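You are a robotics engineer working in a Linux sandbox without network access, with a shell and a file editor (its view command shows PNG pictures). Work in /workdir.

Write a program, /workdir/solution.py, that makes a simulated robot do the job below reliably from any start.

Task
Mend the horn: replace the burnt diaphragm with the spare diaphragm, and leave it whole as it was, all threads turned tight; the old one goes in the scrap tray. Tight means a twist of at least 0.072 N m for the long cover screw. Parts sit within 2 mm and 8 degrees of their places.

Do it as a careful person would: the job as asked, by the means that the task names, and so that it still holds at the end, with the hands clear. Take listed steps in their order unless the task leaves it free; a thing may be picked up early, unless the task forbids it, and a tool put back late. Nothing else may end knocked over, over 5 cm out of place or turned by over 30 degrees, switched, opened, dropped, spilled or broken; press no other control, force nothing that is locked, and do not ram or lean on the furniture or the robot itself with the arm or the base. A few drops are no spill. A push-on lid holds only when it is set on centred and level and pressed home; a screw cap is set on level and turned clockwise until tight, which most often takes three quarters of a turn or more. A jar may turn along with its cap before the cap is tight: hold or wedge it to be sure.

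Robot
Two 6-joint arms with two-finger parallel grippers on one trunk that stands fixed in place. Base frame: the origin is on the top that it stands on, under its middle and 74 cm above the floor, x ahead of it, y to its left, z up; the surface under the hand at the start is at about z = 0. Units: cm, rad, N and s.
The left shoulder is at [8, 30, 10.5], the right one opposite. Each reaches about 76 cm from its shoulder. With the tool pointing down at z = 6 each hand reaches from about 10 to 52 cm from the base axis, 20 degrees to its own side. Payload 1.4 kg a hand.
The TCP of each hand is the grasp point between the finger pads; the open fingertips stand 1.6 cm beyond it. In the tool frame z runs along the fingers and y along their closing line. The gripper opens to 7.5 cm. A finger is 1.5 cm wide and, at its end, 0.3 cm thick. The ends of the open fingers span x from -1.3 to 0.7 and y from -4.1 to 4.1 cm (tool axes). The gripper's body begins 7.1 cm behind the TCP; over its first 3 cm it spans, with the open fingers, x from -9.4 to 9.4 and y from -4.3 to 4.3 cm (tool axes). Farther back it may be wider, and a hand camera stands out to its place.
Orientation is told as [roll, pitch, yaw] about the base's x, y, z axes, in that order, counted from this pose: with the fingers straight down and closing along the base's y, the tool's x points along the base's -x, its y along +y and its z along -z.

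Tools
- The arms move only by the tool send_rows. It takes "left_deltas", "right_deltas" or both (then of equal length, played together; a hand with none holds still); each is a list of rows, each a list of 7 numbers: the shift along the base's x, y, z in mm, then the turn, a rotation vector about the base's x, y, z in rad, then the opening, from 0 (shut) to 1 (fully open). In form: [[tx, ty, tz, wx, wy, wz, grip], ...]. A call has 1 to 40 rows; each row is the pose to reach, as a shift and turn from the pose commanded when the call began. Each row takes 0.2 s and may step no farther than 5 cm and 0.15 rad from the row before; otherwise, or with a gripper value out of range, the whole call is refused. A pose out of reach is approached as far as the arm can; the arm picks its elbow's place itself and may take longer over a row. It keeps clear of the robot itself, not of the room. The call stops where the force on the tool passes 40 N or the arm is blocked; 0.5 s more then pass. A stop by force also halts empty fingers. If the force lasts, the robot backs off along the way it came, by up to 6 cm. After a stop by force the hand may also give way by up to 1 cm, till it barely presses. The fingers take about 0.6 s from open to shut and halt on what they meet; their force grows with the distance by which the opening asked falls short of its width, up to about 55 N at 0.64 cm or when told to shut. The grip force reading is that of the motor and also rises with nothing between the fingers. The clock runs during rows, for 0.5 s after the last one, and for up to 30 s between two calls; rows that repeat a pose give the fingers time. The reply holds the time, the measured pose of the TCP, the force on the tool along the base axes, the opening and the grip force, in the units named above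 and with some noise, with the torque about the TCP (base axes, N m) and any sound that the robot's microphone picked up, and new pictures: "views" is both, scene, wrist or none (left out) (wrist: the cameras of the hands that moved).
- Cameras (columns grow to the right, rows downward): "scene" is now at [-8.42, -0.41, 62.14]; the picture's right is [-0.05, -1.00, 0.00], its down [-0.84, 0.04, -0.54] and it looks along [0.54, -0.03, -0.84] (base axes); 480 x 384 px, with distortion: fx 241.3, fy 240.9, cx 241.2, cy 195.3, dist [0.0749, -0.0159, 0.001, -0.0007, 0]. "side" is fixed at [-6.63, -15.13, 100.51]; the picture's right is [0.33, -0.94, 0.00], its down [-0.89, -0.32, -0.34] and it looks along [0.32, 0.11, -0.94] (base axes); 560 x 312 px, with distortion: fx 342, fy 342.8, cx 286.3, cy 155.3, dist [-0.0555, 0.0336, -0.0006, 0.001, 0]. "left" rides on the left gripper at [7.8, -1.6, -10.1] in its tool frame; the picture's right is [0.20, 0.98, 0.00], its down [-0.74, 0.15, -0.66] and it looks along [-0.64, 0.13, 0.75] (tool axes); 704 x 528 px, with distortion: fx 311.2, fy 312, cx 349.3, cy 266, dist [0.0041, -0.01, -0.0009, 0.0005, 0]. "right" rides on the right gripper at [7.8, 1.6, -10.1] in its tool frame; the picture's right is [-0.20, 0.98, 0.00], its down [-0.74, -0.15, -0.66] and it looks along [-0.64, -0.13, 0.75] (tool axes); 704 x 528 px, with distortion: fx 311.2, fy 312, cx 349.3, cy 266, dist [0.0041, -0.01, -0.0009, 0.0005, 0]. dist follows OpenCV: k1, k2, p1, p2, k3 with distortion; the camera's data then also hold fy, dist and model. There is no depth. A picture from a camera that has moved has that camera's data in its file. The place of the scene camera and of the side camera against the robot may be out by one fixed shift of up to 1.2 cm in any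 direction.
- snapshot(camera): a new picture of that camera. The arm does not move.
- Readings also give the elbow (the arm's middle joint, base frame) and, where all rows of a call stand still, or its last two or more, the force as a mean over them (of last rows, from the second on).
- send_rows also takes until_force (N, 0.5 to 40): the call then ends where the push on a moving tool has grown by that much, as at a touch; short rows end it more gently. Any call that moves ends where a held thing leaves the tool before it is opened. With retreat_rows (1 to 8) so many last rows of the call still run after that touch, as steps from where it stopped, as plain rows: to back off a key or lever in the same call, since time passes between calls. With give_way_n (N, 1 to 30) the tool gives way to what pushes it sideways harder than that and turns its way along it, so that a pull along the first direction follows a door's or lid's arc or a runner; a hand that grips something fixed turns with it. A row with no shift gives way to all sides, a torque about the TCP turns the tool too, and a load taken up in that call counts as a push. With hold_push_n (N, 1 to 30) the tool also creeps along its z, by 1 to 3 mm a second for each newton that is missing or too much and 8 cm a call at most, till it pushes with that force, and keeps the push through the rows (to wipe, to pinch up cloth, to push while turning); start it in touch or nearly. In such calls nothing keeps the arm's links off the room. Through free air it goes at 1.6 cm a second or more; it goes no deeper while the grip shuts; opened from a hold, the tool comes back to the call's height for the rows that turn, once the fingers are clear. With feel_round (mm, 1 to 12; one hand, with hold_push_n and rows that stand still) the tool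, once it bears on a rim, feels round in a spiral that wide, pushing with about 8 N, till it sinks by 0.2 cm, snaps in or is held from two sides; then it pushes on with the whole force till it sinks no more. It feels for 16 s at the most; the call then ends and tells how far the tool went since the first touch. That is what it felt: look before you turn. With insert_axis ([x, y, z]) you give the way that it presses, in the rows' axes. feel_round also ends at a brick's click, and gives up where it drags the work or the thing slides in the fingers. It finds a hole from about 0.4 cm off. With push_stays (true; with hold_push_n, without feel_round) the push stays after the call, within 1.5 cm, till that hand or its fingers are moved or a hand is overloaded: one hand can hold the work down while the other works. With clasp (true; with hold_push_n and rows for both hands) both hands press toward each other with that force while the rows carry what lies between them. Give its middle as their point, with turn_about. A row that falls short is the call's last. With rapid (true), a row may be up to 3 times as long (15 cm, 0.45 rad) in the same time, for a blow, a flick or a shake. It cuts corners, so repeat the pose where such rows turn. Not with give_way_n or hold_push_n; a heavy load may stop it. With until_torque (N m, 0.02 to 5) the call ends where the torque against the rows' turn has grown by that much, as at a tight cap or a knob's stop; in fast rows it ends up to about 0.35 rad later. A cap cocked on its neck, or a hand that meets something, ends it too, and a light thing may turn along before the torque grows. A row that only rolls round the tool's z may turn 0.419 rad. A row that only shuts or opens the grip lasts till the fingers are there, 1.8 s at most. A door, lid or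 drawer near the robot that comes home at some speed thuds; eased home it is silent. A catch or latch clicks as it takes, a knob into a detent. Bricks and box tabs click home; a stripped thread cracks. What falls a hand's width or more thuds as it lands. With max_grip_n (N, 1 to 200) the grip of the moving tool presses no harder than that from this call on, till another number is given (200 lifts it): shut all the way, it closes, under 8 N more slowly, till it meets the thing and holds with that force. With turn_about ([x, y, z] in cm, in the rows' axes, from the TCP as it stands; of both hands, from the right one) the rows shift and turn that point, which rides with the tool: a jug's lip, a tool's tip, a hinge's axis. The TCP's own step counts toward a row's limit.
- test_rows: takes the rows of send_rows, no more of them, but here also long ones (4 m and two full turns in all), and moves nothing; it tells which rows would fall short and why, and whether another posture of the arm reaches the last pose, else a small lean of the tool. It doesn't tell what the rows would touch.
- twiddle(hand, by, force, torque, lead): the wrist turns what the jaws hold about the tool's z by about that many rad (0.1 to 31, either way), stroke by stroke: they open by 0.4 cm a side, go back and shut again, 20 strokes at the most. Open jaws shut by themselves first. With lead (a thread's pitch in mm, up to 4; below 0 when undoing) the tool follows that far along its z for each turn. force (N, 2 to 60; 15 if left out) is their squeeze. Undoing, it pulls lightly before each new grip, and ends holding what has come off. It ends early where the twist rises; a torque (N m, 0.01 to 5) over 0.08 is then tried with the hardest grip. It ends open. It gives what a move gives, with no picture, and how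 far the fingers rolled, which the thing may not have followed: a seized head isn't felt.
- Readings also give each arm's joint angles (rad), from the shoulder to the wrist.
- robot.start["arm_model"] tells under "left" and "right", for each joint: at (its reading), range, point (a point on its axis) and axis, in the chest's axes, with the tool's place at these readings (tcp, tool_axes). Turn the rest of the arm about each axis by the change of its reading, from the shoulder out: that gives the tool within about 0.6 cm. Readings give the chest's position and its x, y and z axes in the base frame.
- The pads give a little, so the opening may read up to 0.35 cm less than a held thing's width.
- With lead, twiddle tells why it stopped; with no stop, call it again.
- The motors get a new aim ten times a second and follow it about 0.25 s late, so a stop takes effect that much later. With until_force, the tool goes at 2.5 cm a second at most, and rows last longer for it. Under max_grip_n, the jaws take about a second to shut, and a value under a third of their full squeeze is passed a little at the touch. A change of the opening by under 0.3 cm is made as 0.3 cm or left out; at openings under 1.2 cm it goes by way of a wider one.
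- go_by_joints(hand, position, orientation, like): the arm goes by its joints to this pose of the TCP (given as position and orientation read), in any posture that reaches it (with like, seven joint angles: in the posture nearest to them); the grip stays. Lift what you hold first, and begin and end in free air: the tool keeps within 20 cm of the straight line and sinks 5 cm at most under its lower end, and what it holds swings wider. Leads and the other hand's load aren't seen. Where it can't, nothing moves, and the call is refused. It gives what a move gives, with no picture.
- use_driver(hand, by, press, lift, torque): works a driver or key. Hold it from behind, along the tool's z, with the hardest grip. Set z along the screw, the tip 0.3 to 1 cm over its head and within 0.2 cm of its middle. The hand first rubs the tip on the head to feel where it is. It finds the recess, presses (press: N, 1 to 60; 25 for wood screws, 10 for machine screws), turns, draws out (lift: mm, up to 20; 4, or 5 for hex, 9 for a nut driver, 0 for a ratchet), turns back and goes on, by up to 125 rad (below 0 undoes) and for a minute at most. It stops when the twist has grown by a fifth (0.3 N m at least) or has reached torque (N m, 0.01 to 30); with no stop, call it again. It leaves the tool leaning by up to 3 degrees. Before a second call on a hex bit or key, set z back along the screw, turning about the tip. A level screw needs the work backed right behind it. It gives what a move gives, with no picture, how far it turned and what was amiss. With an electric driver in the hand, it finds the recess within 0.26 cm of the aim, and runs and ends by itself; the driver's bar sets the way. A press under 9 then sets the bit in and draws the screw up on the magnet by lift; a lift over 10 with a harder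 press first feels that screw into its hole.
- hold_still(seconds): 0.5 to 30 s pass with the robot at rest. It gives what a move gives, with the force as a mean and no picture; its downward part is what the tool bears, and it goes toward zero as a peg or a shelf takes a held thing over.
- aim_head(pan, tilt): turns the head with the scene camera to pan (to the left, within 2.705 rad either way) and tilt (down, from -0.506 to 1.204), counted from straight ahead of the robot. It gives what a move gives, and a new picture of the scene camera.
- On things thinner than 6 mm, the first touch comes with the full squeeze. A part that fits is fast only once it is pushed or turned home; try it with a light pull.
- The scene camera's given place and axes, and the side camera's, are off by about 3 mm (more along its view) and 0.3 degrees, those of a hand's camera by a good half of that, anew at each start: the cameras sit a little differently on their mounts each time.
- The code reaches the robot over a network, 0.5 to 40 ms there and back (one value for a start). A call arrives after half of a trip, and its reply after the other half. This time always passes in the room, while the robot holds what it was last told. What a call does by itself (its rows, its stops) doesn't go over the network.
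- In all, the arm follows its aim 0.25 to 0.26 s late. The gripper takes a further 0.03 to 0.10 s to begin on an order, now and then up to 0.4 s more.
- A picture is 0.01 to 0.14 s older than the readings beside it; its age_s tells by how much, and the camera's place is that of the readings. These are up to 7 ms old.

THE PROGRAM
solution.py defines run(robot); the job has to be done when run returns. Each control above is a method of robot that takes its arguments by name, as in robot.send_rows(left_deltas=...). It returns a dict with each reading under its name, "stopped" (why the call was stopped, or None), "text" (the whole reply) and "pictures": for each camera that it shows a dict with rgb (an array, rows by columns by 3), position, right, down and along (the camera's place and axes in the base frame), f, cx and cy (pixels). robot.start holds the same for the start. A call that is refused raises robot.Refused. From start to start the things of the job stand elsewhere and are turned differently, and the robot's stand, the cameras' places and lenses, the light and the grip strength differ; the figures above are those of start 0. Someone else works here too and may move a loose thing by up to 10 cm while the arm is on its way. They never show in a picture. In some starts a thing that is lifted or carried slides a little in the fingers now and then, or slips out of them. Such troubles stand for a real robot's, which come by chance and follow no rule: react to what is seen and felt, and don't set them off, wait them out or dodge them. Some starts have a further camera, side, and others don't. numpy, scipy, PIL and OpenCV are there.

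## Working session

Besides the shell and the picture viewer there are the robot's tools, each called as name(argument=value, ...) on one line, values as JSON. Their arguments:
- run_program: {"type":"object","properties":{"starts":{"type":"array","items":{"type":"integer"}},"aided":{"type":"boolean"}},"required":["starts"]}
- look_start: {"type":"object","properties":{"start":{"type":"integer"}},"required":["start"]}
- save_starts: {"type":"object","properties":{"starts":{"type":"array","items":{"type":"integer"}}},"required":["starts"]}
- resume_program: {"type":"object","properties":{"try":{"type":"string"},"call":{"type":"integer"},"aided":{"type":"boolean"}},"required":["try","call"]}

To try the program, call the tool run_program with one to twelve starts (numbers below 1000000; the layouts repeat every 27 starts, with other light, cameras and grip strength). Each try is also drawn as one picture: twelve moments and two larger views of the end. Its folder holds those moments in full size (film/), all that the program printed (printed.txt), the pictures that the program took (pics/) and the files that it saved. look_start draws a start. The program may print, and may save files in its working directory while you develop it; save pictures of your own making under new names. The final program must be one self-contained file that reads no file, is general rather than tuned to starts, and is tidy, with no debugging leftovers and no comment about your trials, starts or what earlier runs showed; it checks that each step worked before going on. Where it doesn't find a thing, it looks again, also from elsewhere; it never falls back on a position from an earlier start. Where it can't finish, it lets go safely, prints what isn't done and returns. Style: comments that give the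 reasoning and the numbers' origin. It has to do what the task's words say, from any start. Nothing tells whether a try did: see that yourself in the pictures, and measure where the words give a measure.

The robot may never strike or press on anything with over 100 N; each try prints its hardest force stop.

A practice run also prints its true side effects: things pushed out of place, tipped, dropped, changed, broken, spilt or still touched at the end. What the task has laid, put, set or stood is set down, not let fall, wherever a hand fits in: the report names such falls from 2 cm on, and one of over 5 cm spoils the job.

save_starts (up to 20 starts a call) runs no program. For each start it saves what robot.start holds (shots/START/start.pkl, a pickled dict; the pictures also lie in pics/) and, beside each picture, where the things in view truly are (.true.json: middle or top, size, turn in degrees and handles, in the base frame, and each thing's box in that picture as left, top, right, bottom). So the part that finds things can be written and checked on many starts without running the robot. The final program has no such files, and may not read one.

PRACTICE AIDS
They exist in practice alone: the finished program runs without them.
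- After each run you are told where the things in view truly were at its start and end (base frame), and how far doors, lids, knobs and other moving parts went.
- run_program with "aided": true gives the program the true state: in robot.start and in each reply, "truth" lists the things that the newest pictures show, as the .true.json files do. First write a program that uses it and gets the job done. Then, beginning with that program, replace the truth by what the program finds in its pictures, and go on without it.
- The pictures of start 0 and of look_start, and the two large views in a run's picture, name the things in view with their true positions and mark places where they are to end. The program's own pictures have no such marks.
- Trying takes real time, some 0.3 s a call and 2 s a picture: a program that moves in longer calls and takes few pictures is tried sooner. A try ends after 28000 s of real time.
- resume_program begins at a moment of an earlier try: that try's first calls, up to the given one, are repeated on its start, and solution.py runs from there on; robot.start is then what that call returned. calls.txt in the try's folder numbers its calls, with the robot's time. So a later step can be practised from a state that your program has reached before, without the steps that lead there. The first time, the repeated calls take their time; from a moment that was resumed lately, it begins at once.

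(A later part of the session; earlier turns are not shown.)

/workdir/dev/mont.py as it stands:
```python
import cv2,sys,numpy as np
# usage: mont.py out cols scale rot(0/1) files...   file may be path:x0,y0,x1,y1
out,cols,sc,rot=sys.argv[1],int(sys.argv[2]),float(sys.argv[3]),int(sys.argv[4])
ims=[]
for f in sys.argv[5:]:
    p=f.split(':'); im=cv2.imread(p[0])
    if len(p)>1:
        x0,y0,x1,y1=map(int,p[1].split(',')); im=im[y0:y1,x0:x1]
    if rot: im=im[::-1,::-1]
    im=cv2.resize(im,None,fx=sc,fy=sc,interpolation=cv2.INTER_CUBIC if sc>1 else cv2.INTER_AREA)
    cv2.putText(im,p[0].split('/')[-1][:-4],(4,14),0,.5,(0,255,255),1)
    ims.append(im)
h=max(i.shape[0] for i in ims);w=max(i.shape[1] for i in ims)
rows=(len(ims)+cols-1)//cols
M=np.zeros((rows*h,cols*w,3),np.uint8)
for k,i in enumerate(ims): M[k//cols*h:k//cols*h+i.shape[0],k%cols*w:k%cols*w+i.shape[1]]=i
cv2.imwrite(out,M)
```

View /workdir/v/a.png

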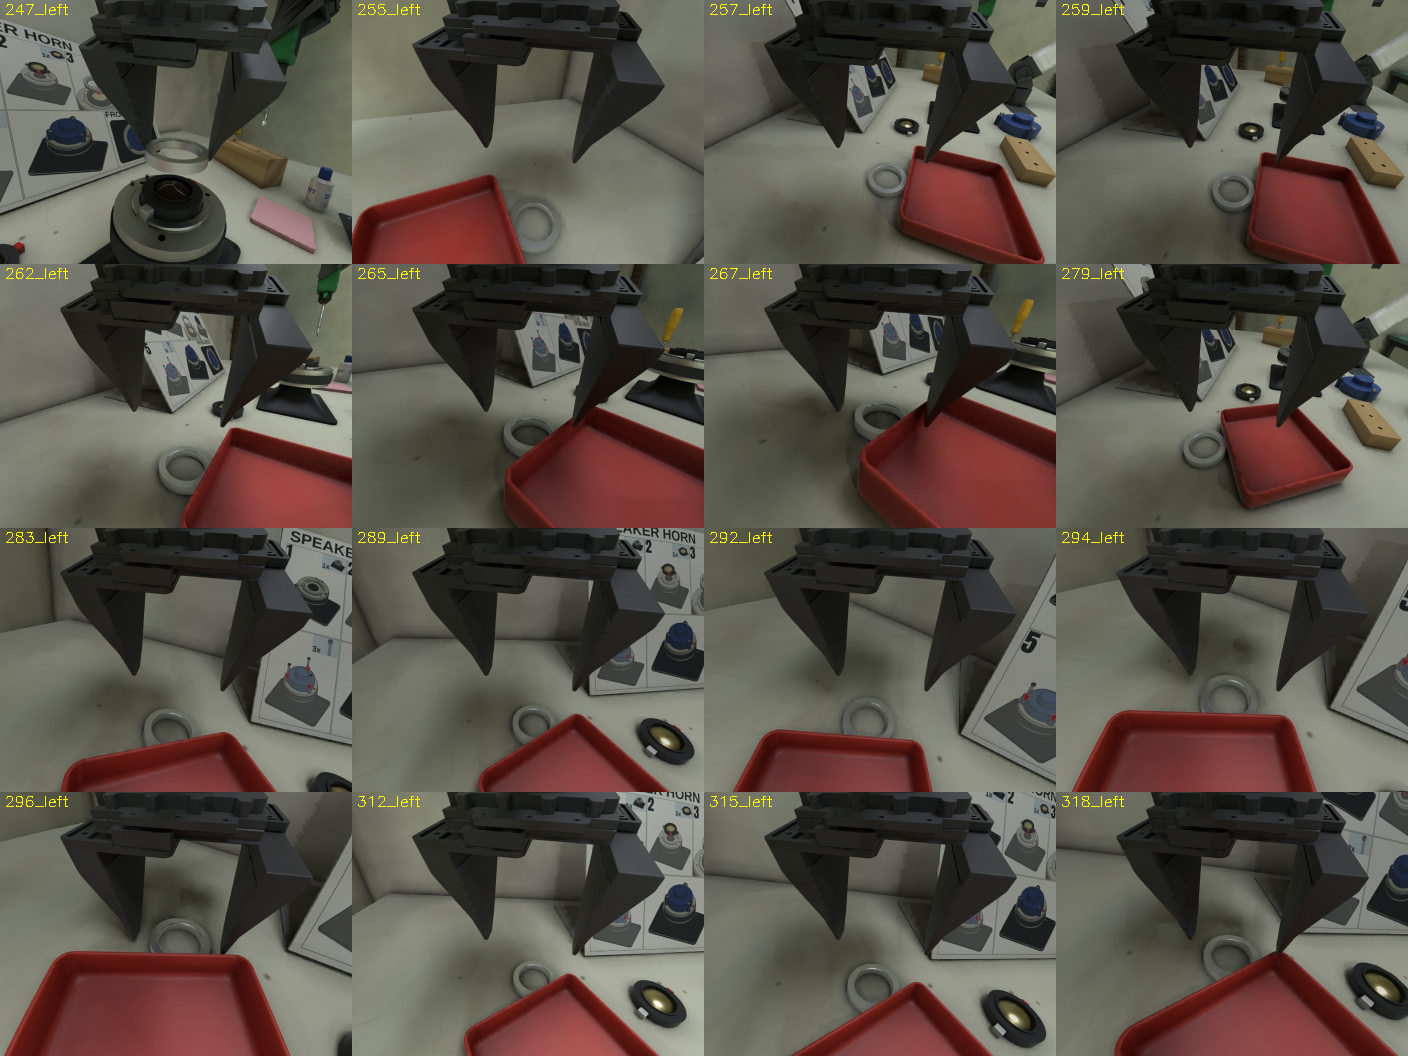

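```bash
cd /workdir && P=runs/090_start333/pics; python dev/mont.py v/a.png 4 0.5 1 $P/324_left.png $P/331_left.png $P/348_left.png $P/353_left.png $P/356_left.png $P/369_left.png $P/386_left.png $P/393_left.png $P/403_left.png $P/412_left.png $P/423_left.png $P/426_left.png $P/443_left.png $P/450_left.png $P/452_left.png $P/459_left.png; cat dev/mk.sh; cat dev/harness.py 2>/dev/null | head -150; ls dev
```

```text
# usage: mk.sh [args of main]
cat > /workdir/solution.py <<EE
import sys; sys.path.insert(0,'/workdir/dev')
import harness
def run(robot):
    harness.main(robot,$1)
EE
from lib import *
import functools,traceback
TN={'horn':('speaker horn',0),'cover':('blue driver cover',0),'ring':('ring',0),'burnt diaphragm':('burnt diaphragm',0),'spare diaphragm':('spare diaphragm',0),
    'driver':('electric cross screwdriver shaft',0),'tool block':('tool block',0),'scrap tray':('scrap tray',0),'pad':('pink',0),'screw block':('screw block',0),'bottle':('spirit',0)}
class Rec:
    def __init__(s,r,n=0): s.r=r; s.start=r.start; s.Refused=r.Refused; s.last=dict(r.start); s.n=n; s.pic={}
    def __getattr__(s,k):
        if k.startswith('__') or k=='r': raise AttributeError(k)
        f=getattr(s.r,k)
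        def g(**kw):
            o=f(**kw); s.last={**s.last,**o}; s.n+=1
            for c,p in (o.get('pictures') or {}).items(): s.pic=dict(n=s.n,k=s.pic.get('k',-1)+1,cam=c,meta={k:v for k,v in p.items() if k!='rgb'})
            if o.get('stopped'): print('   !! STOPPED',s.n,k,o['stopped'])
            for l in o['text'].split('\n'):
                if k not in('test_rows','snapshot') and l.strip() and not l.startswith(('left_','right_','left joints','right joints','chest','head','t:','picture')): print('   ##',s.n,l[:250])
            return o
        return g
def true_of(L,name):
    for t in L.get('truth') or []:
        if TN[name][0] in t['name'] and not(name=='ring' and 'ring' not in t['name'].split()): return t
def err(job,t):
    x=true_of(job.robot.last,t.name)
    if not x or not t.found: return ''
    P=t.pose
    if t.name=='driver': return 'ERR %s mm tilt %s'%(((P[:3,3]-x['pivot'])*10).round(1),((P[:2,2]-x['axis'][:2])*57).round(1))
    mid={'horn':(0,0,4.15),'cover':(.44,0,2),'ring':(0,0,.45),'tool block':(0,0,3.5),'scrap tray':(0,0,1.5),'pad':(0,0,.4),'screw block':(0,0,1.3),'bottle':(0,0,4.1)}.get(t.name,(0,0,.8))
    return 'ERR %s mm yaw %.0f tilt %s'%(((apply(P,mid)-x['centre'])*10).round(1),np.degrees(wrap(yaw_of(P)-np.radians(x['yaw']+(0 if t.name=='tool block' else 90)))),x.get('tilt'))
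_Fit=Fit; LAST=[]
import lib
class SpyFit(_Fit):
    def __init__(s,view,solids,guess,doubt,others=(),start=None):
        _Fit.__init__(s,view,solids,guess,doubt,others,start); s.args=(guess,doubt); LAST.append(s)
lib.Fit=SpyFit
DEPTH=[0]
def short(x):
    if isinstance(x,Arm): return x.side
    if isinstance(x,Thing): return x.name
    if isinstance(x,np.ndarray): return str((x[:3,3] if x.shape==(4,4) else x).round(2))
    if isinstance(x,(float,np.floating)): return '%.2f'%x
    if isinstance(x,Grip): return '%s h%.2f t%.2f'%(x.arm.side,heading_of(x.pose),np.arctan2(x.pose[:2,2]@[np.cos(heading_of(x.pose)),np.sin(heading_of(x.pose))],-x.pose[2,2]))
    if isinstance(x,list) and len(x)>4: return '[%d]'%len(x)
    if isinstance(x,(list,tuple)): return '('+','.join(short(y) for y in x)+')'
    if isinstance(x,View): return 'view'
    return str(x)[:40]
def traced(cls,name,result=False):
    f=getattr(cls,name)
    @functools.wraps(f)
    def g(s,*a,**k):
        tag=(s.side+'.' if isinstance(s,Arm) else '')+name+'('+', '.join(short(x) for x in a)+')'
        if not result: print(' '*DEPTH[0]+'>',tag,'#%d t%.0f'%(s.robot.n,s.robot.last['t']),flush=True)
        DEPTH[0]+=1; n0=s.robot.n
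        try: r=f(s,*a,**k)
        finally: DEPTH[0]-=1
        if result:
            x=''
            if isinstance(s,Arm): x='at %s w %.2f F %s calls %d'%(s.pose[:3,3],s.width,s.reply[s.side+'_ft_force'],s.robot.n-n0)
            if name=='on_screw': x=s.tip_from(a[0])
            if name=='sits': x=(gap(s.seat_of(a[0]),a[0].pose)*[10,10,10,57,57,57]).round(1)
            if name=='cover_comes_free': x=(gap(s.seat_of(s.cover),s.cover.pose)*[10,10,10,57,57,57]).round(1)
            if name=='search' and r: x='%s yaw %.0f %s'%(a[1].pose[:3,3],np.degrees(yaw_of(a[1].pose)),err(s,a[1]))
            print(' '*DEPTH[0]+'=',tag,short(r),x)
        elif r is not None and name not in('overview',): print(' '*DEPTH[0]+'<',name,short(r))
        return r
    setattr(cls,name,g)
for n in ('overview','hunt','inspect','pick','set_down','seat','recover','park_part','scrap','install','aim_driver','sink_tip','run_driver','line_up','drive','stand_back'):
    if n!='stand_back': traced(Job,n)
for n in ('search','waiting_place','drives_in','on_screw','cover_comes_free','sits','in_horn','screw_play'): traced(Job,n,True)
for n in ('settle','dip','grip'): traced(Arm,n,True)
_fit=Job.fit
def fit(job,view,arm,thing,*a,**k):
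    cam=inv(arm.pose@arm.mount); poses={t.name:cam@t.pose for t in job.known()}
    if k.get('again'): print(' '*DEPTH[0]+'TURN again')
    LAST.clear(); r=_fit(job,view,arm,thing,*a,**k)
    if not LAST: return r
    F=LAST[0]; guess,doubt=F.args; wide=0; n=job.robot.pic['n']
    for j,W in enumerate(LAST[1:]):
        if W.sound() and W.count>1.2*F.count+3: F=W; wide=2 if W.prior[5,5]-doubt[5,5]>.009 else 1
    print(' '*DEPTH[0]+('.' if r else 'X')+' wM'[wide],n,arm.side[0],thing.name,'%.2f/%d'%(F.share,F.count),'step',(gap(guess,F.pose)*[10,10,10,57,57,57]).round(1),'sd',(np.sqrt(np.diag(doubt))*[10,10,10,57,57,57]).round(1),err(job,thing))
    os.makedirs('fits',exist_ok=True); tag='fits/%03d_%s%s'%(n,thing.name.split()[0],'b' if a else '')
    cv2.imwrite(tag+'.jpg',draw(view,F,sc=2,pad=40))
    pickle.dump(dict(pic=job.robot.pic,hidden=np.packbits(view.hidden),guess=guess,doubt=doubt,poses=poses,name=thing.name,ok=r,cam=inv(cam),fit=F.pose,truth=job.robot.last.get('truth'),width=arm.width,mount=arm.mount),open(tag+'.pkl','wb'))
    LAST.clear(); return r
Job.fit=fit
_st=Job.see_turn
def see_turn(job,arm,thing,*a):
    P=thing.pose; r=_st(job,arm,thing,*a); g=gap(P,thing.pose)
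    if abs(g[5])>.05: print('[turn] %s %s'%(thing.name,(g*[10,10,10,57,57,57]).round(0)),err(job,thing))
    return r
Job.see_turn=see_turn
_press=Job.press
def press(job,*F):
    _press(job,*F); L=job.robot.last
    print(' '*DEPTH[0]+'p',F,'tip',min((job.tip_from(k) for k in range(3)),key=lambda v:abs(v[:2]).sum()),'F',L['right_ft_force'],L['right_ft_torque'])
Job.press=press
_send=Arm.send
def send(a,aims,**o):
    q0,a0,s0=a.q.copy(),a.aim.copy(),a.slack[0]
    try: return _send(a,aims,**o)
    finally:
        with open('sends.jsonl','a') as f: f.write(json.dumps(dict(n=a.robot.n,side=a.side,q0=q0.tolist(),a0=a0.tolist(),aims=np.array(aims).tolist(),q=a.q.tolist(),slack=a.slack[0],err=a.errors.tolist(),trim=a.trim.tolist(),strain=a.strain(a.q).tolist(),t=a.reply['t'],F=a.reply[a.side+'_ft_force'],w=a.width))+'\n')
Arm.send=send
_rel=Arm.release
def release(a,w):
    print('[release] call',a.robot.n,file=open('release.txt','a')); _rel(a,w)
Arm.release=release
def save(job,name):
    r=job.robot; job.robot=None; keep=[a.reply for a in job.arms]
    for a in job.arms: a.robot=None; a.reply={k:v for k,v in a.reply.items() if k!='pictures'}
    pickle.dump((job,r.n),open(name,'wb')); job.robot=r
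    for a,k in zip(job.arms,keep): a.robot=r; a.reply=k
def load(robot,path):
    job,n=pickle.load(open(path,'rb')); job.robot=Rec(robot,n)
    for a in job.arms: a.robot=job.robot
    for k,v in (('knocked',False),('swung',np.eye(4)),('failed',[]),('blocked',[]),('left_end',job.horn.pose[1,3]+61.5)):
        if not hasattr(job,k): setattr(job,k,v)
    for t in job.things.values():
        t.solids=MODELS[t.name]
        if not hasattr(t,'last_seen'): t.last_seen=t.pose if t.found else None
    job.left.other,job.right.other=job.right,job.left
    return job
def main(robot,*a,**k):
    out=sys.stdout
    with open('log.txt','w',buffering=1) as f, contextlib.redirect_stdout(f): job=main_(robot,*a,**k)
    L=open('log.txt').read().split('\n'); c=collections.Counter(l.strip()[:2] for l in L)
    for l in L:
        if l.startswith(('FAILED','=== DONE','[')) or 'STOPPED' in l or 'slipped' in l: print(l[:200])
    print('X',c['X '],'M',c['.M'],'pick False',sum('< pick False' in l for l in L),'seat False',sum('< seat False' in l for l in L),'sink',sum('> sink_tip' in l for l in L),'run_driver',sum('> run_driver' in l for l in L),'hunt',sum('> hunt' in l for l in L))
def main_(robot,state=None,first=0,last=99):
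    job=load(robot,state) if state else Job(Rec(robot)); t0=time.time()
    steps=job.steps()
    for k,(name,step) in enumerate(steps):
        if k<first: continue
        save(job,'s%d.pkl'%k); print('=== STEP',k,name,'call',job.robot.n,'t',job.robot.last['t'],'real %.0f'%(time.time()-t0),flush=True)
        if k==1: print('[end] %.1f'%(job.left_end-job.horn.pose[1,3]-62))
        if k>last: return job
        try: step()
        except Exception as e:
            print('FAILED',name,repr(e)); print(''.join(traceback.format_tb(e.__traceback__)[-6:]) if not isinstance(e,GiveUp) else [f.name for f in traceback.extract_tb(e.__traceback__) if f.name!='g']); return job
    print('=== DONE call',job.robot.n,'t',job.robot.last['t'],'real %.0f'%(time.time()-t0))
    return job
def load_fit(path):
    d=pickle.load(open(path,'rb')); run=os.path.dirname(os.path.dirname(path)); p=d['pic']
    k=p['k'] if 'k' in p else sorted({int(os.path.basename(x)[:3]) for x in glob.glob(run+'/fits/*.pkl')}).index(p['n'])
    f=sorted((x for x in glob.glob(run+'/pics/*.png') if not os.path.basename(x).startswith('000')),key=lambda x:int(os.path.basename(x).split('_')[0]))[k]
    v=View({**p['meta'],'rgb':cv2.imread(f)[:,:,::-1]}); v.hidden=np.unpackbits(d['hidden']).reshape(v.hidden.shape)>0; v.pose=d['cam']; d['others']=[(MODELS[n],T) for n,T in d['poses'].items() if n!=d['name']]
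    return v,d
__pycache__
askew.py
base.py
build.py
c3.sh
cal0.pkl
cam.py
drift.py
dry.py
dry2.py
dryall.sh
e1.py
e2.py
e3.py
e4.py
ed.py
ex.py
exj.py
exp_c2.py
exp_c3.py
exp_cov.py
exp_drop.py
exp_giveup.py
exp_look.py
exp_loop.py
exp_loop2.py
exp_loop3.py
exp_pin.py
exp_rel.py
exp_rel2.py
exp_ring.py
exp_seat.py
exp_swing.py
fing.py
finger0.pkl
fit.py
harness.py
heads.py
hov.py
kin.py
l3.py
lastp.py
lb.sh
lg.sh
lib.py
loops.py
lugs.py
mk.sh
mont.py
o1.txt
o2.txt
py.sh
raw.py
relstat.py
relstat2.py
rg.py
rg2.py
rg3.py
rg4.py
rg_ref.pkl
scr.py
sd.py
seatstat.py
sh.py
shaft.py
steps.py
t1.py
t10.py
t11.py
t12.py
t13.py
t14.py
t15.py
t16.py
t17.py
t18.py
t19.py
t2.py
t20.py
t21.py
t22.py
t23.py
t24.py
t25.py
t3.py
t30.py
t31.py
t32.py
t33.py
t34.py
t35.py
t36.py
t37.py
t4.py
t40.py
t41.py
t5.py
t50.py
t51.py
t52.py
t53.py
t6.py
t60.py
t61.py
t62.py
t7.py
t70.py
t8.py
t80.py
t81.py
t9.py
t90.py
t91.py
tight.py
trials.py
ts.py
tt.py
uv.py
```

View /workdir/v/a.png

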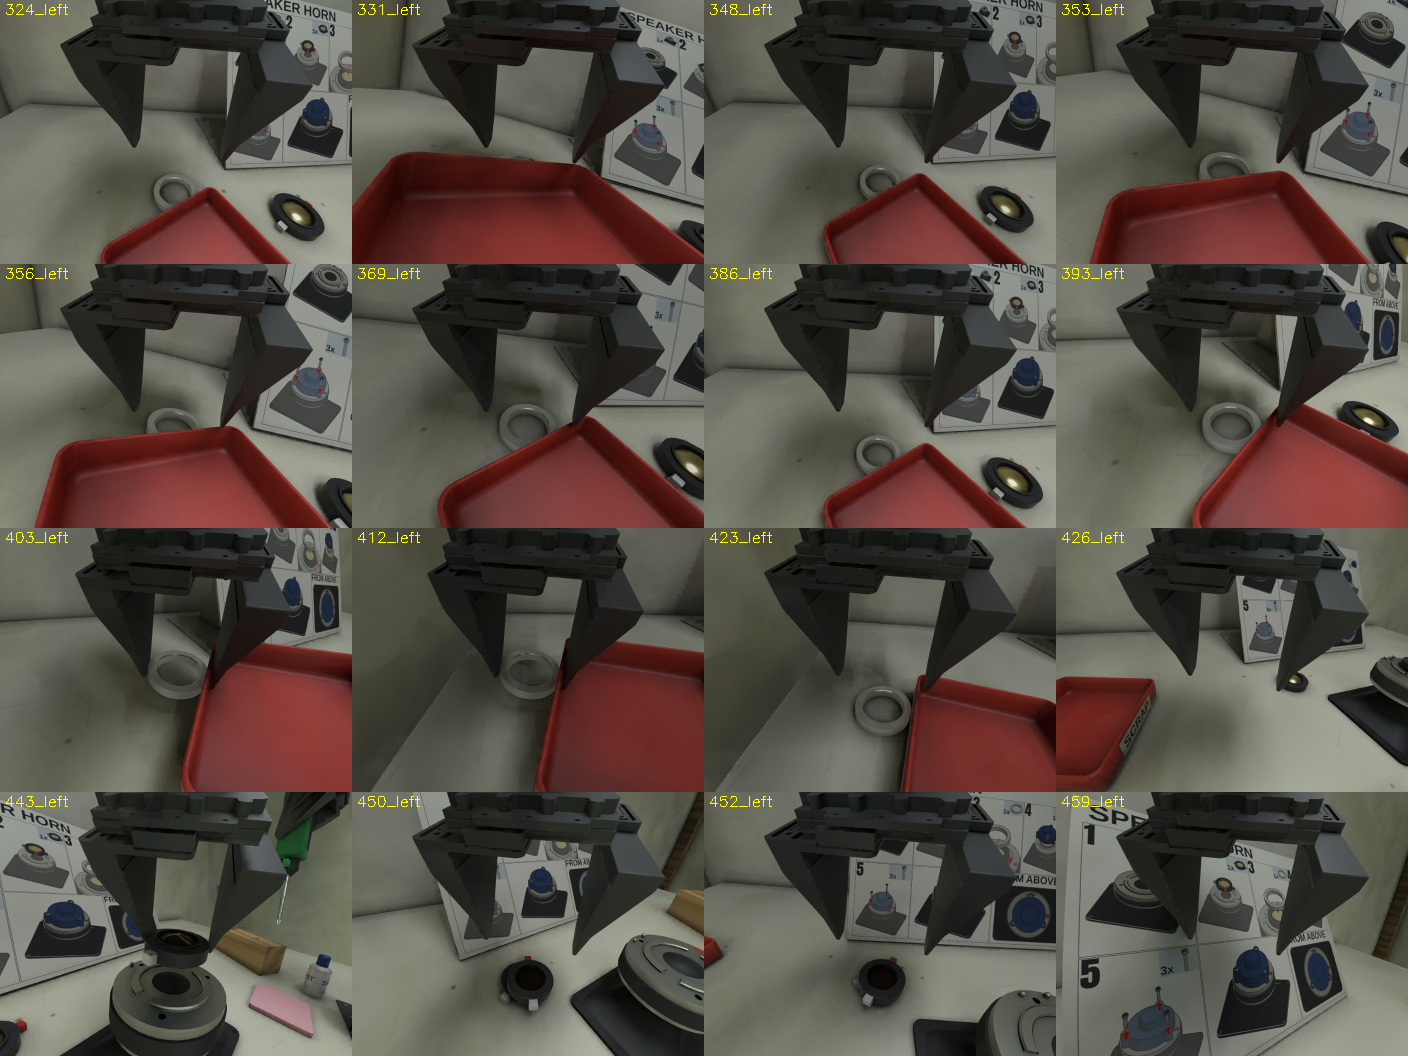

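```bash
cd /workdir && cat src/b_vision.py
```

```text
# ---------------------------------------------------------------- pictures

class View:
    """One picture with its lens. Colours are kept as (brightness, blueness, redness)."""

    def __init__(self, picture):
        self.focal = np.array([picture['f'], picture.get('fy', picture['f'])])
        self.centre = np.array([picture['cx'], picture['cy']])
        self.dist = np.array(picture.get('dist', np.zeros(5)), float)
        u, _, vt = np.linalg.svd(np.array([picture[k] for k in ('right', 'down', 'along')], float).T)
        self.pose = frame(u @ vt, picture['position'])
        # Most of the brighter pixels are table; scaling them to its colour evens out light and cast.
        pixels = picture['rgb'][::4, ::4].reshape(-1, 3)
        bright = pixels[np.argsort(pixels.sum(1))[len(pixels) * 6 // 10:len(pixels) * 9 // 10]]
        self.rgb = (picture['rgb'] * ([170, 163, 135] / np.median(bright, axis=0))).astype(np.float32)
        r, g, b = np.moveaxis(self.rgb, 2, 0)
        self.colour = cv2.GaussianBlur(np.dstack([.3 * r + .5 * g + .2 * b, b - (r + g) / 2, r - g]), (0, 0), .7)
        self.light = cv2.blur(self.colour[..., 0], (9, 9))
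        self.hidden = np.zeros(r.shape, bool)
        self.gauged = []        # the arms whose pose this picture has confirmed so far

    def pixel(self, points):
        """Pixels of points in the camera's axes (OpenCV's lens model)."""
        a, b = np.moveaxis(points[..., :2] / np.maximum(points[..., 2:], .1), -1, 0)
        k1, k2, p1, p2, k3 = self.dist
        r2 = np.minimum(a * a + b * b, 3.)
        k = 1 + r2 * (k1 + r2 * (k2 + r2 * k3))
        return np.stack([a * k + 2 * p1 * a * b + p2 * (r2 + 2 * a * a),
                         b * k + p1 * (r2 + 2 * b * b) + 2 * p2 * a * b], -1) * self.focal + self.centre

    def ray(self, pixels):
        pixels = np.asarray(pixels, float)
        ray = np.concatenate([(pixels - self.centre) / self.focal, np.ones_like(pixels[..., :1])], -1)
        for _ in range(6):
            ray[..., :2] += (pixels - self.pixel(ray)) / self.focal
        return ray

    def shows(self, pixels, border=4):
        rows, columns = self.hidden.shape
        u, v = np.round(pixels).astype(int).T
        inside = (u >= border) & (v >= border) & (u < columns - border) & (v < rows - border)
        return inside & ~self.hidden[v.clip(0, rows - 1), u.clip(0, columns - 1)]

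    def sample(self, pixels):
        pixels = pixels.astype(np.float32)
        return cv2.remap(self.colour, pixels[..., 0], pixels[..., 1], cv2.INTER_LINEAR,
                         borderMode=cv2.BORDER_REPLICATE)


# Mean and spread of each material's (brightness, blueness, redness), read off the pictures.
MATERIALS = {
    'table': ((150, -30, 6), (40, 11, 4)), 'black': ((30, -2, 0), (12, 5, 4)),
    'steel': ((115, -15, 3), (40, 22, 6)), 'chrome': ((120, -8, 0), (60, 12, 6)),
    'bright': ((145, -20, 3), (35, 12, 6)), 'gold': ((95, -45, 10), (50, 20, 10)),
    'blue': ((62, 46, -20), (22, 14, 9)), 'red': ((85, -50, 100), (30, 20, 25)),
    'wood': ((115, -56, 28), (30, 12, 6)), 'yellow': ((130, -125, 40), (30, 25, 15)),
    'green': ((65, -15, -46), (22, 12, 14)), 'pink': ((155, -26, 50), (35, 12, 12))}
MEAN, SPREAD = np.array(list(MATERIALS.values()), float).transpose(1, 0, 2)
BLACK, STEEL, SHINY, BLUE = (list(MATERIALS).index(name) for name in ('black', 'steel', 'bright', 'blue'))
COLOURED = [BLACK, *range(BLUE, len(MATERIALS))]


def labels(view):
    """The material that each pixel looks most like. Shade changes the brightness but hardly the hue."""
    hue, hues = (colour[..., 1:] / (colour[..., :1] + 15) * [1, 1.5] for colour in (view.colour, MEAN))
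    label = ((hue[:, :, None] - hues) ** 2).sum(3).argmin(2)
    plain = label < BLUE
    label[plain] = np.where(view.colour[plain, 0] < 100, BLACK, 0)
    return label


def line_points(a, b, step):
    """Points along a line, each with the line's direction: rows of six."""
    length = np.linalg.norm(b - a)
    shares = np.linspace(0, 1, int(length / step) + 3)[1:-1, None]
    return np.c_[a + shares * (b - a), 0 * shares + (b - a) / length]


def grazing(eye, centre, radius):
    """The two directions from a circle's centre to where lines from eye touch it."""
    away = eye - centre
    swing = np.arccos(min(1, radius / np.linalg.norm(away)))
    return [np.array([np.cos(a), np.sin(a)]) for a in np.arctan2(away[1], away[0]) + np.array([swing, -swing])]


def slab(eye, rays, low, high):
    a, b = (low - eye) / rays, (high - eye) / rays
    return np.minimum(a, b), np.maximum(a, b)


class Box:
    """A box between x, y and z limits whose edges are rounded by fillet.

    Outline points lie step apart and keep trim away from the corners; with step 0 it only hides things.
    """

    def __init__(self, material, x, y, z, fillet=0., trim=0., step=.3):
        self.material = list(MATERIALS).index(material)
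        limits = np.array([(-e, e) if np.isscalar(e) else e for e in (x, y, z)], float)
        self.middle, self.core = limits.mean(1), np.ptp(limits, axis=1) / 2 - fillet
        self.fillet, self.trim, self.step = fillet, trim, step
        self.faces = np.eye(3)
        if fillet:
            slants = [[np.cos(a), np.sin(a), 0] for a in np.pi / 8 * np.array([1, 2, 3, 5, 6, 7])]
            self.faces = np.vstack([self.faces] + [np.roll(slants, k, axis=1) for k in range(3)])

    def hit(self, eye, rays):
        """How far along each ray it is met; inf where it is missed."""
        half = abs(self.faces) @ self.core + self.fillet
        enter, leave = slab(self.faces @ (eye - self.middle), rays @ self.faces.T, -half, half)
        enter, leave = enter.max(1), leave.min(1)
        return np.where((enter < leave) & (enter > 0), enter, np.inf)

    def outline(self, eye):
        parts = [np.zeros((0, 6))]
        for k, signs in itertools.product(range(3 if self.step else 0), itertools.product((1, -1), repeat=2)):
            others = [(k + 1) % 3, (k + 2) % 3]
            corner = self.core[others] * signs
            outs = grazing((eye - self.middle)[others], corner, self.fillet) if self.fillet else [np.zeros(2)]
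            for out in outs:
                if (out * signs >= 0).all() and self.core[k] > self.trim:
                    a, b = [np.roll([end * (self.core[k] - self.trim), *(corner + self.fillet * out)], k)
                            for end in (-1, 1)]
                    parts.append(line_points(self.middle + a, self.middle + b, self.step))
        return np.vstack(parts)

    def distance(self, points):
        beyond = abs(points - self.middle) - self.core
        return np.linalg.norm(np.maximum(beyond, 0), axis=1) + np.minimum(beyond.max(1), 0) - self.fillet

    def corners(self):
        return self.middle + (self.core + self.fillet) * list(itertools.product((1, -1), repeat=3))


class Drum:
    """An upright cylinder, or with a bore a tube.

    edges names those that show as sharp lines: top, bottom, sides, inner top (i), inner bottom (j).
    """

    def __init__(self, material, radius, z, at=(0, 0), bore=0., edges='tbs', step=.3):
        self.material = list(MATERIALS).index(material)
        self.radius, self.z, self.at = radius, z, np.array(at, float)
        self.bore, self.edges, self.step = bore, edges, step

    def hit(self, eye, rays):
        def within(radius):
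            o, d = eye[:2] - self.at, rays[:, :2]
            a, b = (d * d).sum(1), d @ o
            root = b * b - a * (o @ o - radius ** 2)
            half = np.sqrt(np.maximum(root, 0))
            return np.where(root > 0, (-b - half) / a, np.inf), np.where(root > 0, (half - b) / a, -np.inf)

        (a, b), (c, d) = slab(eye[2], rays[:, 2], *self.z), within(self.radius)
        enter, leave = np.maximum(a, c), np.minimum(b, d)
        if self.bore:
            a, b = within(self.bore)
            enter = np.where((enter > a) & (enter < b), b, enter)
        return np.where((enter < leave) & (enter > 0), enter, np.inf)

    def outline(self, eye):
        parts, (low, high) = [np.zeros((0, 6))], self.z
        for name, radius, z in (('t', self.radius, high), ('b', self.radius, low),
                                ('i', self.bore, high), ('j', self.bore, low)):
            if name in self.edges:
                c, s = circle(1, max(16, int(2 * np.pi * radius / self.step))).T
                parts.append(np.c_[self.at + radius * np.c_[c, s], 0 * c + z, -s, c, 0 * c])
        for out in grazing(eye[:2], self.at, self.radius) if 's' in self.edges else []:
            foot = self.at + self.radius * out
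            parts.append(line_points(np.r_[foot, low], np.r_[foot, high], self.step))
        return np.vstack(parts)

    def distance(self, points):
        beyond = np.c_[np.linalg.norm(points[:, :2] - self.at, axis=1) - self.radius,
                       np.maximum(self.z[0] - points[:, 2], points[:, 2] - self.z[1])]
        return np.linalg.norm(np.maximum(beyond, 0), axis=1) + np.minimum(beyond.max(1), 0)

    def corners(self):
        rim = self.at + circle(self.radius, 8 if self.radius > 1 else 3)
        return np.array([[x, y, z] for x, y in rim for z in self.z])


class Rod(Drum):
    """A thin shiny drum. It mirrors the room, so it is found by its width and not by its colour."""

    def __init__(self, radius, z):
        super().__init__('chrome', radius, z, edges='')


def cast(scene, rays):
    """Depth and material of the first solid on each ray; scene lists (solids, their pose in the camera)."""
    depth, material = np.full(len(rays), np.inf), np.zeros(len(rays), int)
    for solids, T in scene:
        eye, local = inv(T)[:3, 3], rays @ T[:3, :3] + 1e-9
        for solid in solids:
            reach = solid.hit(eye, local)
            material[reach < depth] = solid.material
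            depth = np.minimum(depth, reach)
    return depth, material


class Edges:
    """The points of a model's outline that are in sight and have a change of colour across them."""

    def __init__(self, view, solids, T, others=()):
        rows = np.vstack([s.outline(inv(T)[:3, 3]) for s in solids])
        seen = apply(T, rows[:, :3])
        rows = rows[(seen[:, 2] > 2) & view.shows(view.pixel(seen))]
        seen = apply(T, rows[:, :3])
        pixels = view.pixel(seen)
        along = view.pixel(apply(T, rows[:, :3] + .01 * rows[:, 3:])) - pixels
        normals = np.c_[-along[:, 1], along[:, 0]] / (np.linalg.norm(along, axis=1, keepdims=True) + 1e-9)
        # Rays 0.4 and 2 px to either side tell whether the edge is hidden, and what lies beside it.
        rays, across = seen / seen[:, 2:], np.c_[normals / view.focal, np.zeros(len(rows))]
        depth, material = cast([(solids, T), *others], np.vstack([rays + k * across for k in (.4, -.4, 2, -2)]))
        depth, material = depth.reshape(4, -1)[:2], material.reshape(4, -1)
        keep = (depth.max(0) > seen[:, 2] - .15) & (depth.min(0) > seen[:, 2] - .6)
        keep &= (material[0] == material[2]) & (material[1] == material[3])
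        # The steel plate mirrors what stands on it, so no edge shows at the foot of that.
        keep &= ~((material[:2] == STEEL).any(0) & (rows[:, 2] < .3))
        shiny = keep & np.isin(material[:2], (SHINY, BLUE)).any(0)
        step = MEAN[material[0]] - MEAN[material[1]]
        weights = step / (SPREAD[material[0]] ** 2 + SPREAD[material[1]] ** 2)
        contrast = (weights * step).sum(1)
        keep = keep & (contrast > 2) | shiny
        self.points, self.pixels, self.normals = rows[keep, :3], pixels[keep], normals[keep]
        # The expected step scores 1; in shade, where all steps are smaller, they count for more.
        expected = (MEAN[material[0], 0] + MEAN[material[1], 0])[keep] / 2
        light = view.light[tuple(np.round(self.pixels).astype(int).T[::-1])]
        gain = np.clip((expected + 25) / (light + 25), .8, 1.7)
        self.weights = weights[keep] * (gain / (contrast[keep] + 1e-9))[:, None]
        # Bright metal may be lighter or darker than what is beside it: a step either way will do.
        self.shiny = shiny[keep]
        self.weights[self.shiny] = np.outer(5 / (light[self.shiny] + 25), [1, .5, 0])


def match(view, pixels, normals, weights, reach, either=False):
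    """For each point the nearby picture edge along its normal, and how much it is trusted (0 to 1)."""
    offsets = np.arange(-reach, reach + .01, .5)
    across, along = normals[:, None], np.c_[normals[:, 1], -normals[:, 0]][:, None]
    at = pixels[:, None] + offsets[:, None] * across
    step = sum(view.sample(at + k * along + 1.2 * across) - view.sample(at + k * along - 1.2 * across)
               for k in (-1.5, 0, 1.5)) / 3
    step *= weights[:, None]
    strength = np.where(np.reshape(either, (-1, 1)), np.linalg.norm(step, axis=2), step.sum(2))
    before, here, after = strength[:, :-2], strength[:, 1:-1], strength[:, 2:]
    score = np.where((here >= before) & (here > after),
                     np.minimum(here, .6) * (1 - .5 * (offsets[1:-1] / reach) ** 2), -1)
    best = np.arange(len(pixels)), score.argmax(1)
    bend = np.minimum(before[best] - 2 * here[best] + after[best], -1e-6)
    offset = offsets[1:-1][best[1]] + .25 * (before[best] - after[best]) / bend
    trust = np.where(score[best] > 0, np.clip((here[best] - .1) / .3, 0, 1), 0)
    return pixels + np.where(trust > 0, offset, 0)[:, None] * normals, trust


def match_rod(view, rod, T, others, reach):
    """Points on a rod's axis, their normals and places in the picture, and how much these are trusted."""
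    points = np.outer(np.arange(*rod.z, .2)[1:], UP)
    seen = apply(T, points)
    pixels = view.pixel(seen)
    along = (pixels[-1] - pixels[0]) / np.linalg.norm(pixels[-1] - pixels[0])
    normal = np.array([-along[1], along[0]])
    half = np.linalg.norm(view.pixel(seen + rod.radius * np.cross(T[:3, 2], seen) /
                                     np.linalg.norm(np.cross(T[:3, 2], seen), axis=1, keepdims=True)) - pixels, axis=1)
    offsets, across = np.arange(-reach, reach + .01, .25), np.arange(-reach - 12, reach + 12, .5)
    at = pixels[:, None] + across[:, None] * normal
    change = sum(view.sample(at + k * along + .5 * normal) - view.sample(at + k * along - .5 * normal)
                 for k in (-2, 0, 2)) / 3
    # The rod is a band in which the colour keeps changing, with calm on both sides; blur widens it by 1.5 px.
    busy = 1 - np.exp(-((change * [1, 1.5, 2]) ** 2).sum(2) / 4 ** 2)
    beyond = abs(across - offsets[:, None]) - half[:, None, None] - 1.5
    score = (busy[:, None] * -np.sin(np.pi * np.clip(beyond / 4, -1, 1))).sum(2)
    free = view.shows(pixels - 5 * normal) & view.shows(pixels + 5 * normal)
    free &= cast(others, seen / seen[:, 2:])[0] > seen[:, 2]
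    score = cv2.blur(score * free[:, None], (1, 11))
    trust = np.clip(score.max(1) / 3, 0, 1) * free
    return points, np.tile(normal, (len(points), 1)), pixels + offsets[score.argmax(1), None] * normal, trust


def best_shift(view, edges, reach, sharp):
    """The shift in the picture, of up to reach pixels, at which the whole outline fits best.

    If sharp, only sharp edges count, and not the soft shadows that lie round everything.
    """
    smooth, stride = cv2.GaussianBlur(view.colour, (0, 0), 1.8), 1 if sharp else 2
    picture = 1.5 * (view.colour - smooth) if sharp else smooth
    slopes = [cv2.Sobel(picture, -1, dx, 1 - dx) * .6 * ~view.hidden[..., None] for dx in (1, 0)]
    gx, gy = [np.pad(g, ((reach, reach), (reach, reach), (0, 0))) for g in slopes]
    some = slice(None, None, max(1, len(edges.pixels) // 200))
    score = 0
    for (u, v), (nx, ny), w, either in zip(np.round(edges.pixels[some]).astype(int), edges.normals[some],
                                           edges.weights[some], edges.shiny[some]):
        window = np.s_[v:v + 2 * reach + 1:stride, u:u + 2 * reach + 1:stride]
        step = (gx[window] * nx + gy[window] * ny) * w
        score = score + np.clip(np.linalg.norm(step, axis=2) if either else step.sum(2), -.15, .45)
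    row, column = np.unravel_index(score.argmax(), score.shape)
    return stride * np.array([column, row]) - reach


def pixel_slopes(view, T, points, normals):
    """How far each point moves along its normal in the picture for each of the six nudges of T."""
    seen = apply(T, points)
    base = view.pixel(seen)
    g = np.stack([((view.pixel(seen + 1e-3 * axis) - base) * normals).sum(1) * 1e3 for axis in T[:3, :3].T], 1)
    return base, np.c_[g, np.cross(points, g)]


class Fit:
    """The pose of a model in the camera that puts its outline on the picture's edges.

    guess and doubt (its covariance) are what is known beforehand. share is the part of the outline
    that ends within a pixel of an edge, count the number of such points.
    """
    # Neighbouring points err alike, so each counts as a measurement good to 0.8 px only.
    NOISE = .8

    def __init__(self, view, solids, guess, doubt, others=(), start=None):
        self.pose, self.prior, self.doubt = guess if start is None else start, doubt, doubt
        self.share, self.count, self.needed = 0., 0, .45
        known = np.linalg.inv(doubt)
        edges = Edges(view, solids, self.pose, others)
        if len(edges.points) < 12:
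            return
        _, J = pixel_slopes(view, self.pose, edges.points, edges.normals)
        unsure = 3 * np.sqrt(((J @ doubt) * J).sum(1).max())
        # In the wrong place up to 0.4 of an outline meets edges by chance, and more if it may roam.
        # But the ring mirrors the table and the burnt diaphragm is black on black: they show only half of theirs.
        self.needed = np.interp(unsure, (10, 30), (.45, .56)) * (.72 if solids in (RING, BURNT) else 1)
        for reach, sharp in ((70, False), (14, True)) if unsure > 9 and start is None else ():
            edges = Edges(view, solids, self.pose, others)
            if len(edges.points) < 12:
                return
            _, J = pixel_slopes(view, self.pose, edges.points, edges.normals)
            wanted = edges.normals @ best_shift(view, edges, int(min(unsure, reach)), sharp)
            self.pose = nudge(self.pose, np.linalg.solve(
                J.T @ J / 50 + known, J.T @ wanted / 50 + known @ gap(self.pose, guess)))
        for reach in (9, 7, 5, 4, 3, 2.5, 2.5)[0 if unsure > 5 else 2:]:
            edges = Edges(view, solids, self.pose, others)
            if len(edges.points) < 12:
                return
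            matches = match(view, edges.pixels, edges.normals, edges.weights, reach, edges.shiny)
            found = [(edges.points, edges.normals, *matches)]
            found += [match_rod(view, solid, self.pose, others, reach) for solid in solids if isinstance(solid, Rod)]
            points, normals, aims, trust = (np.concatenate(part) for part in zip(*found))
            for _ in range(3):
                pixels, J = pixel_slopes(view, self.pose, points, normals)
                miss = ((aims - pixels) * normals).sum(1)
                weight = trust / (1 + (4 * miss / reach) ** 2) ** 2 / (self.NOISE * reach / 2.5) ** 2
                info = J.T @ (J * weight[:, None]) + known
                self.pose = nudge(self.pose, np.linalg.solve(
                    info, J.T @ (weight * miss) + known @ gap(self.pose, guess)))
        self.good, self.points = (trust > .3) & (abs(miss) < 1), points
        self.doubt, self.count = np.linalg.inv(info), int(self.good.sum())
        self.share = self.good[:len(edges.points)].mean()

    def sound(self):
        return self.share > self.needed and self.count >= 18


def tab_turn(view, solids, T, others):
    """By how much a part fitted at T is turned wrong; 0 unless its tabs or lugs clearly fit better elsewhere.

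    Its round outline fits at any turn, and a fit may lay one side of a tab on the other side.
    """
    turns, scores = np.radians(np.arange(-30, 31, 1.5)) * (2 if solids is COVER else 1), []
    for turn in turns:
        edges = Edges(view, solids, T @ turned(turn), others)
        tabs = np.linalg.norm(edges.points[:, :2], axis=1) > solids[0].radius + .05
        if tabs.sum() < 3:
            scores.append(0)
            continue
        aims, trust = match(view, edges.pixels[tabs], edges.normals[tabs], edges.weights[tabs], 2, edges.shiny[tabs])
        scores.append(trust @ np.exp(-((aims - edges.pixels[tabs]) ** 2).sum(1) / 1.5) / (tabs.sum() + 10))
    here = np.max(scores, where=abs(turns) < .06, initial=.25)
    return turns[np.argmax(scores)] if max(scores) > 1.3 * here else 0


# The two fingers as a hand camera sees them: corners in the right tool's axes, y counted from the
# finger's inner face (measured from the pictures). The left hand is the mirror image.
FINGER_OUTLINES = (
    np.array([[-4.93, -.22, -3.15], [-.7, -.01, 1.66], [.49, -.06, 1.87], [.64, -.28, 1.74],
              [.65, -.75, -1.02], [.57, -2.36, -4.7], [.42, -2.49, -6.74]]),
    np.array([[.58, 2.5, -6.1], [.61, 2.5, -5.22], [.63, .74, -1.02], [.63, .26, 1.78],
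              [.39, .02, 2.05], [-1.08, -.04, 1.14], [-6.37, .3, -4.77]]))


def finger_outlines(mirror, width):
    return [(outline + [0, side * width / 2, 0]) * [1, mirror, 1] for side, outline in zip((-1, 1), FINGER_OUTLINES)]


def hide_gripper(view, mount, mirror, width):
    """Mark the part of a hand camera's picture that the gripper itself covers."""
    w = width / 2
    first, second = finger_outlines(mirror, width)
    slide = np.array([[.5, -2.5 - w, -6.7], [.6, 3.7 - w, -6.2], [-2, 3.7 - w, -6.2], [.6, 3.7 - w, -7.6],
                      [.5, -2.5 - w, -7.2]]) * [1, mirror, 1]
    root = np.array([[.6, 2.5 + w, -6.1], [-6, 3.2 + w, -5.5], [-8, 3.2 + w, -7.2], [-8, w, -7.2],
                     [.6, w, -6.1]]) * [1, mirror, 1]
    body = np.array([[x, y, z] for x, z in ((.7, -7.4), (-8, -7), (2, -12)) for y in (4.4, -4.4)])
    mask = np.zeros(view.hidden.shape, np.uint8)
    for corners in (first, second, slide, body, np.vstack([first[[0, 5, 6]], slide[:1]]),
                    np.vstack([second[[0, 6]], root])):
        pixels = view.pixel(apply(inv(mount), corners)).round().astype(np.int32)
        cv2.fillPoly(mask, [pixels if corners is first or corners is second else cv2.convexHull(pixels)], 1)
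    mask[470:, 150:560] = 1
    view.hidden = cv2.dilate(mask, cv2.getStructuringElement(cv2.MORPH_ELLIPSE, (11, 11))) > 0


def fit_mount(view, given, mirror, width):
    """Where the camera really sits in the tool's axes: a millimetre or two from the given place."""
    points, directions = [], []
    for outline in finger_outlines(mirror, width):
        for a, b in zip(outline, outline[1:]):
            length = np.linalg.norm(b - a)
            for share in np.linspace(0, 1, max(2, int(length / .15)) + 2)[1:-1]:
                if (a + share * (b - a))[0] > -3:
                    points.append(apply(inv(given), a + share * (b - a)))
                    directions.append(given[:3, :3].T @ (b - a) / length)
    points, directions = np.array(points), np.array(directions)
    T, known = np.eye(4), np.diag(np.r_[[.2] * 3, [.004] * 3] ** -2)
    for reach in (10, 8, 6, 4, 3, 2.5, 2.5):
        pixels = view.pixel(apply(T, points))
        along = view.pixel(apply(T, points + .01 * directions)) - pixels
        normals = mirror * np.c_[-along[:, 1], along[:, 0]] / np.linalg.norm(along, axis=1, keepdims=True)
        aims, trust = match(view, pixels, normals, np.tile([1 / 90, 0, 0], (len(points), 1)), reach)
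        for _ in range(3):
            pixels, J = pixel_slopes(view, T, points, normals)
            miss = ((aims - pixels) * normals).sum(1)
            weight = trust / (1 + (4 * miss / reach) ** 2) ** 2 / (reach / 2.5) ** 2
            T = nudge(T, np.linalg.solve(J.T @ (J * weight[:, None]) + known,
                                         J.T @ (weight * miss) + known @ gap(T, np.eye(4))))
    return given @ inv(T)


def patches(view, label, colour, height, areas):
    """The places, at that height, of the patches of that colour and size."""
    mask = (label == list(MATERIALS).index(colour)) & ~view.hidden
    _, _, stats, centres = cv2.connectedComponentsWithStats(mask.astype(np.uint8))
    rays = view.ray(centres[1:]) @ view.pose[:3, :3].T
    depths = (height - view.pose[2, 3]) / np.minimum(rays[:, 2], -1e-3)
    sizes = stats[1:, cv2.CC_STAT_AREA] * depths ** 2 / view.focal.prod()
    return (view.pose[:3, 3] + rays * depths[:, None])[(depths > 0) & (sizes > areas[0]) & (sizes < areas[1])]


def table_map(view, xs, ys, height):
    """The picture redrawn as a map at that height: its points, and their shade (nan if unseen) and redness."""
    grid = np.stack(np.meshgrid(xs, ys, height, indexing='ij'), -1)[:, :, 0]
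    seen = apply(inv(view.pose), grid)
    pixels = view.pixel(seen)
    shown = view.shows(pixels.reshape(-1, 2)).reshape(grid.shape[:2]) & (seen[..., 2] > 2)
    light, _, red = np.moveaxis(view.sample(pixels), 2, 0)
    return grid, np.where(shown, np.log(light + 20), np.nan), shown * red / (light + 20)


def table_end(view):
    """The y of the table's left end: the line beyond the arm's foot along which the picture darkens most."""
    ys = np.arange(41, 75, .5)
    shade = table_map(view, np.arange(20, 66), ys, 0)[1]
    steps = (shade[:, :-3] - shade[:, 3:]).clip(-.3, .3)
    return ys[np.argmax(np.nansum(steps, 0) / (np.isfinite(steps).sum(0) + 5))]


def dark_rings(view, radii, gleaming=False):
    """Poses, the likeliest first, at which the table shows a dark ring, turned by where it is reddest.

    It is sought at the height of a diaphragm's top. At one of the radii it has to be darker than
    what is round most of it and, if gleaming, than its middle.
    """
    step = .35
    grid, shade, red = table_map(view, np.arange(0, 62, step), np.arange(-62, 62, step), 1)

    def around(values, radius, count):
        return np.array([np.roll(values, cells, (0, 1)) for cells in circle(-radius / step, count).round().astype(int)])

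    ring = np.min([around(shade, radius, 12) for radius in radii], axis=0)
    score = np.quantile(np.nan_to_num(around(shade, max(radii) + 1.6, 12) - ring), .4, axis=0)
    if gleaming:
        score = np.minimum(score, np.median(np.nan_to_num(around(shade, .5, 4).max(0) - ring), axis=0))
    score = cv2.blur(score, (3, 3))
    peaks = np.argwhere((score > .15) & (score == cv2.dilate(score, np.ones((15, 15)))))
    redness = np.max([around(red, radius, 36) for radius in (2.7, 3.1, 3.5)], axis=0)
    return [upright(grid[i, j] - UP, np.radians(90 + 10 * redness[:, i, j].argmax()))
            for i, j in sorted(peaks, key=lambda peak: -score[tuple(peak)])]


def agreement(view, label, scene):
    """How much of the solids in scene has their colours in the picture, each colour counting alike."""
    corners = view.pixel(np.vstack([apply(T, solid.corners()) for solids, T in scene for solid in solids]))
    pixels = np.stack(np.meshgrid(*np.linspace(corners.min(0), corners.max(0), 40).T), -1).reshape(-1, 2)
    pixels = pixels[view.shows(pixels)]
    material = cast(scene, view.ray(pixels))[1]
    found = label[tuple(pixels.round().astype(int).T[::-1])]
    shares = [np.mean(found[material == k] == k) for k in COLOURED if (material == k).sum() > 5]
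    return np.mean(shares) if shares else 1.


def hide_spheres(view, spheres):
    """Mark the part of the picture that these spheres (base axes) cover, with 1 cm to spare."""
    mask, seen = np.zeros(view.hidden.shape, np.uint8), apply(inv(view.pose), spheres[:, :3])
    for point, pixel, radius in zip(seen, view.pixel(seen), spheres[:, 3] + 1):
        if point[2] > max(radius, .6 * np.linalg.norm(point[:2])):
            cv2.circle(mask, pixel.round().astype(int), int(view.focal[0] * radius / point[2]), 1, -1)
    view.hidden |= mask > 0
```

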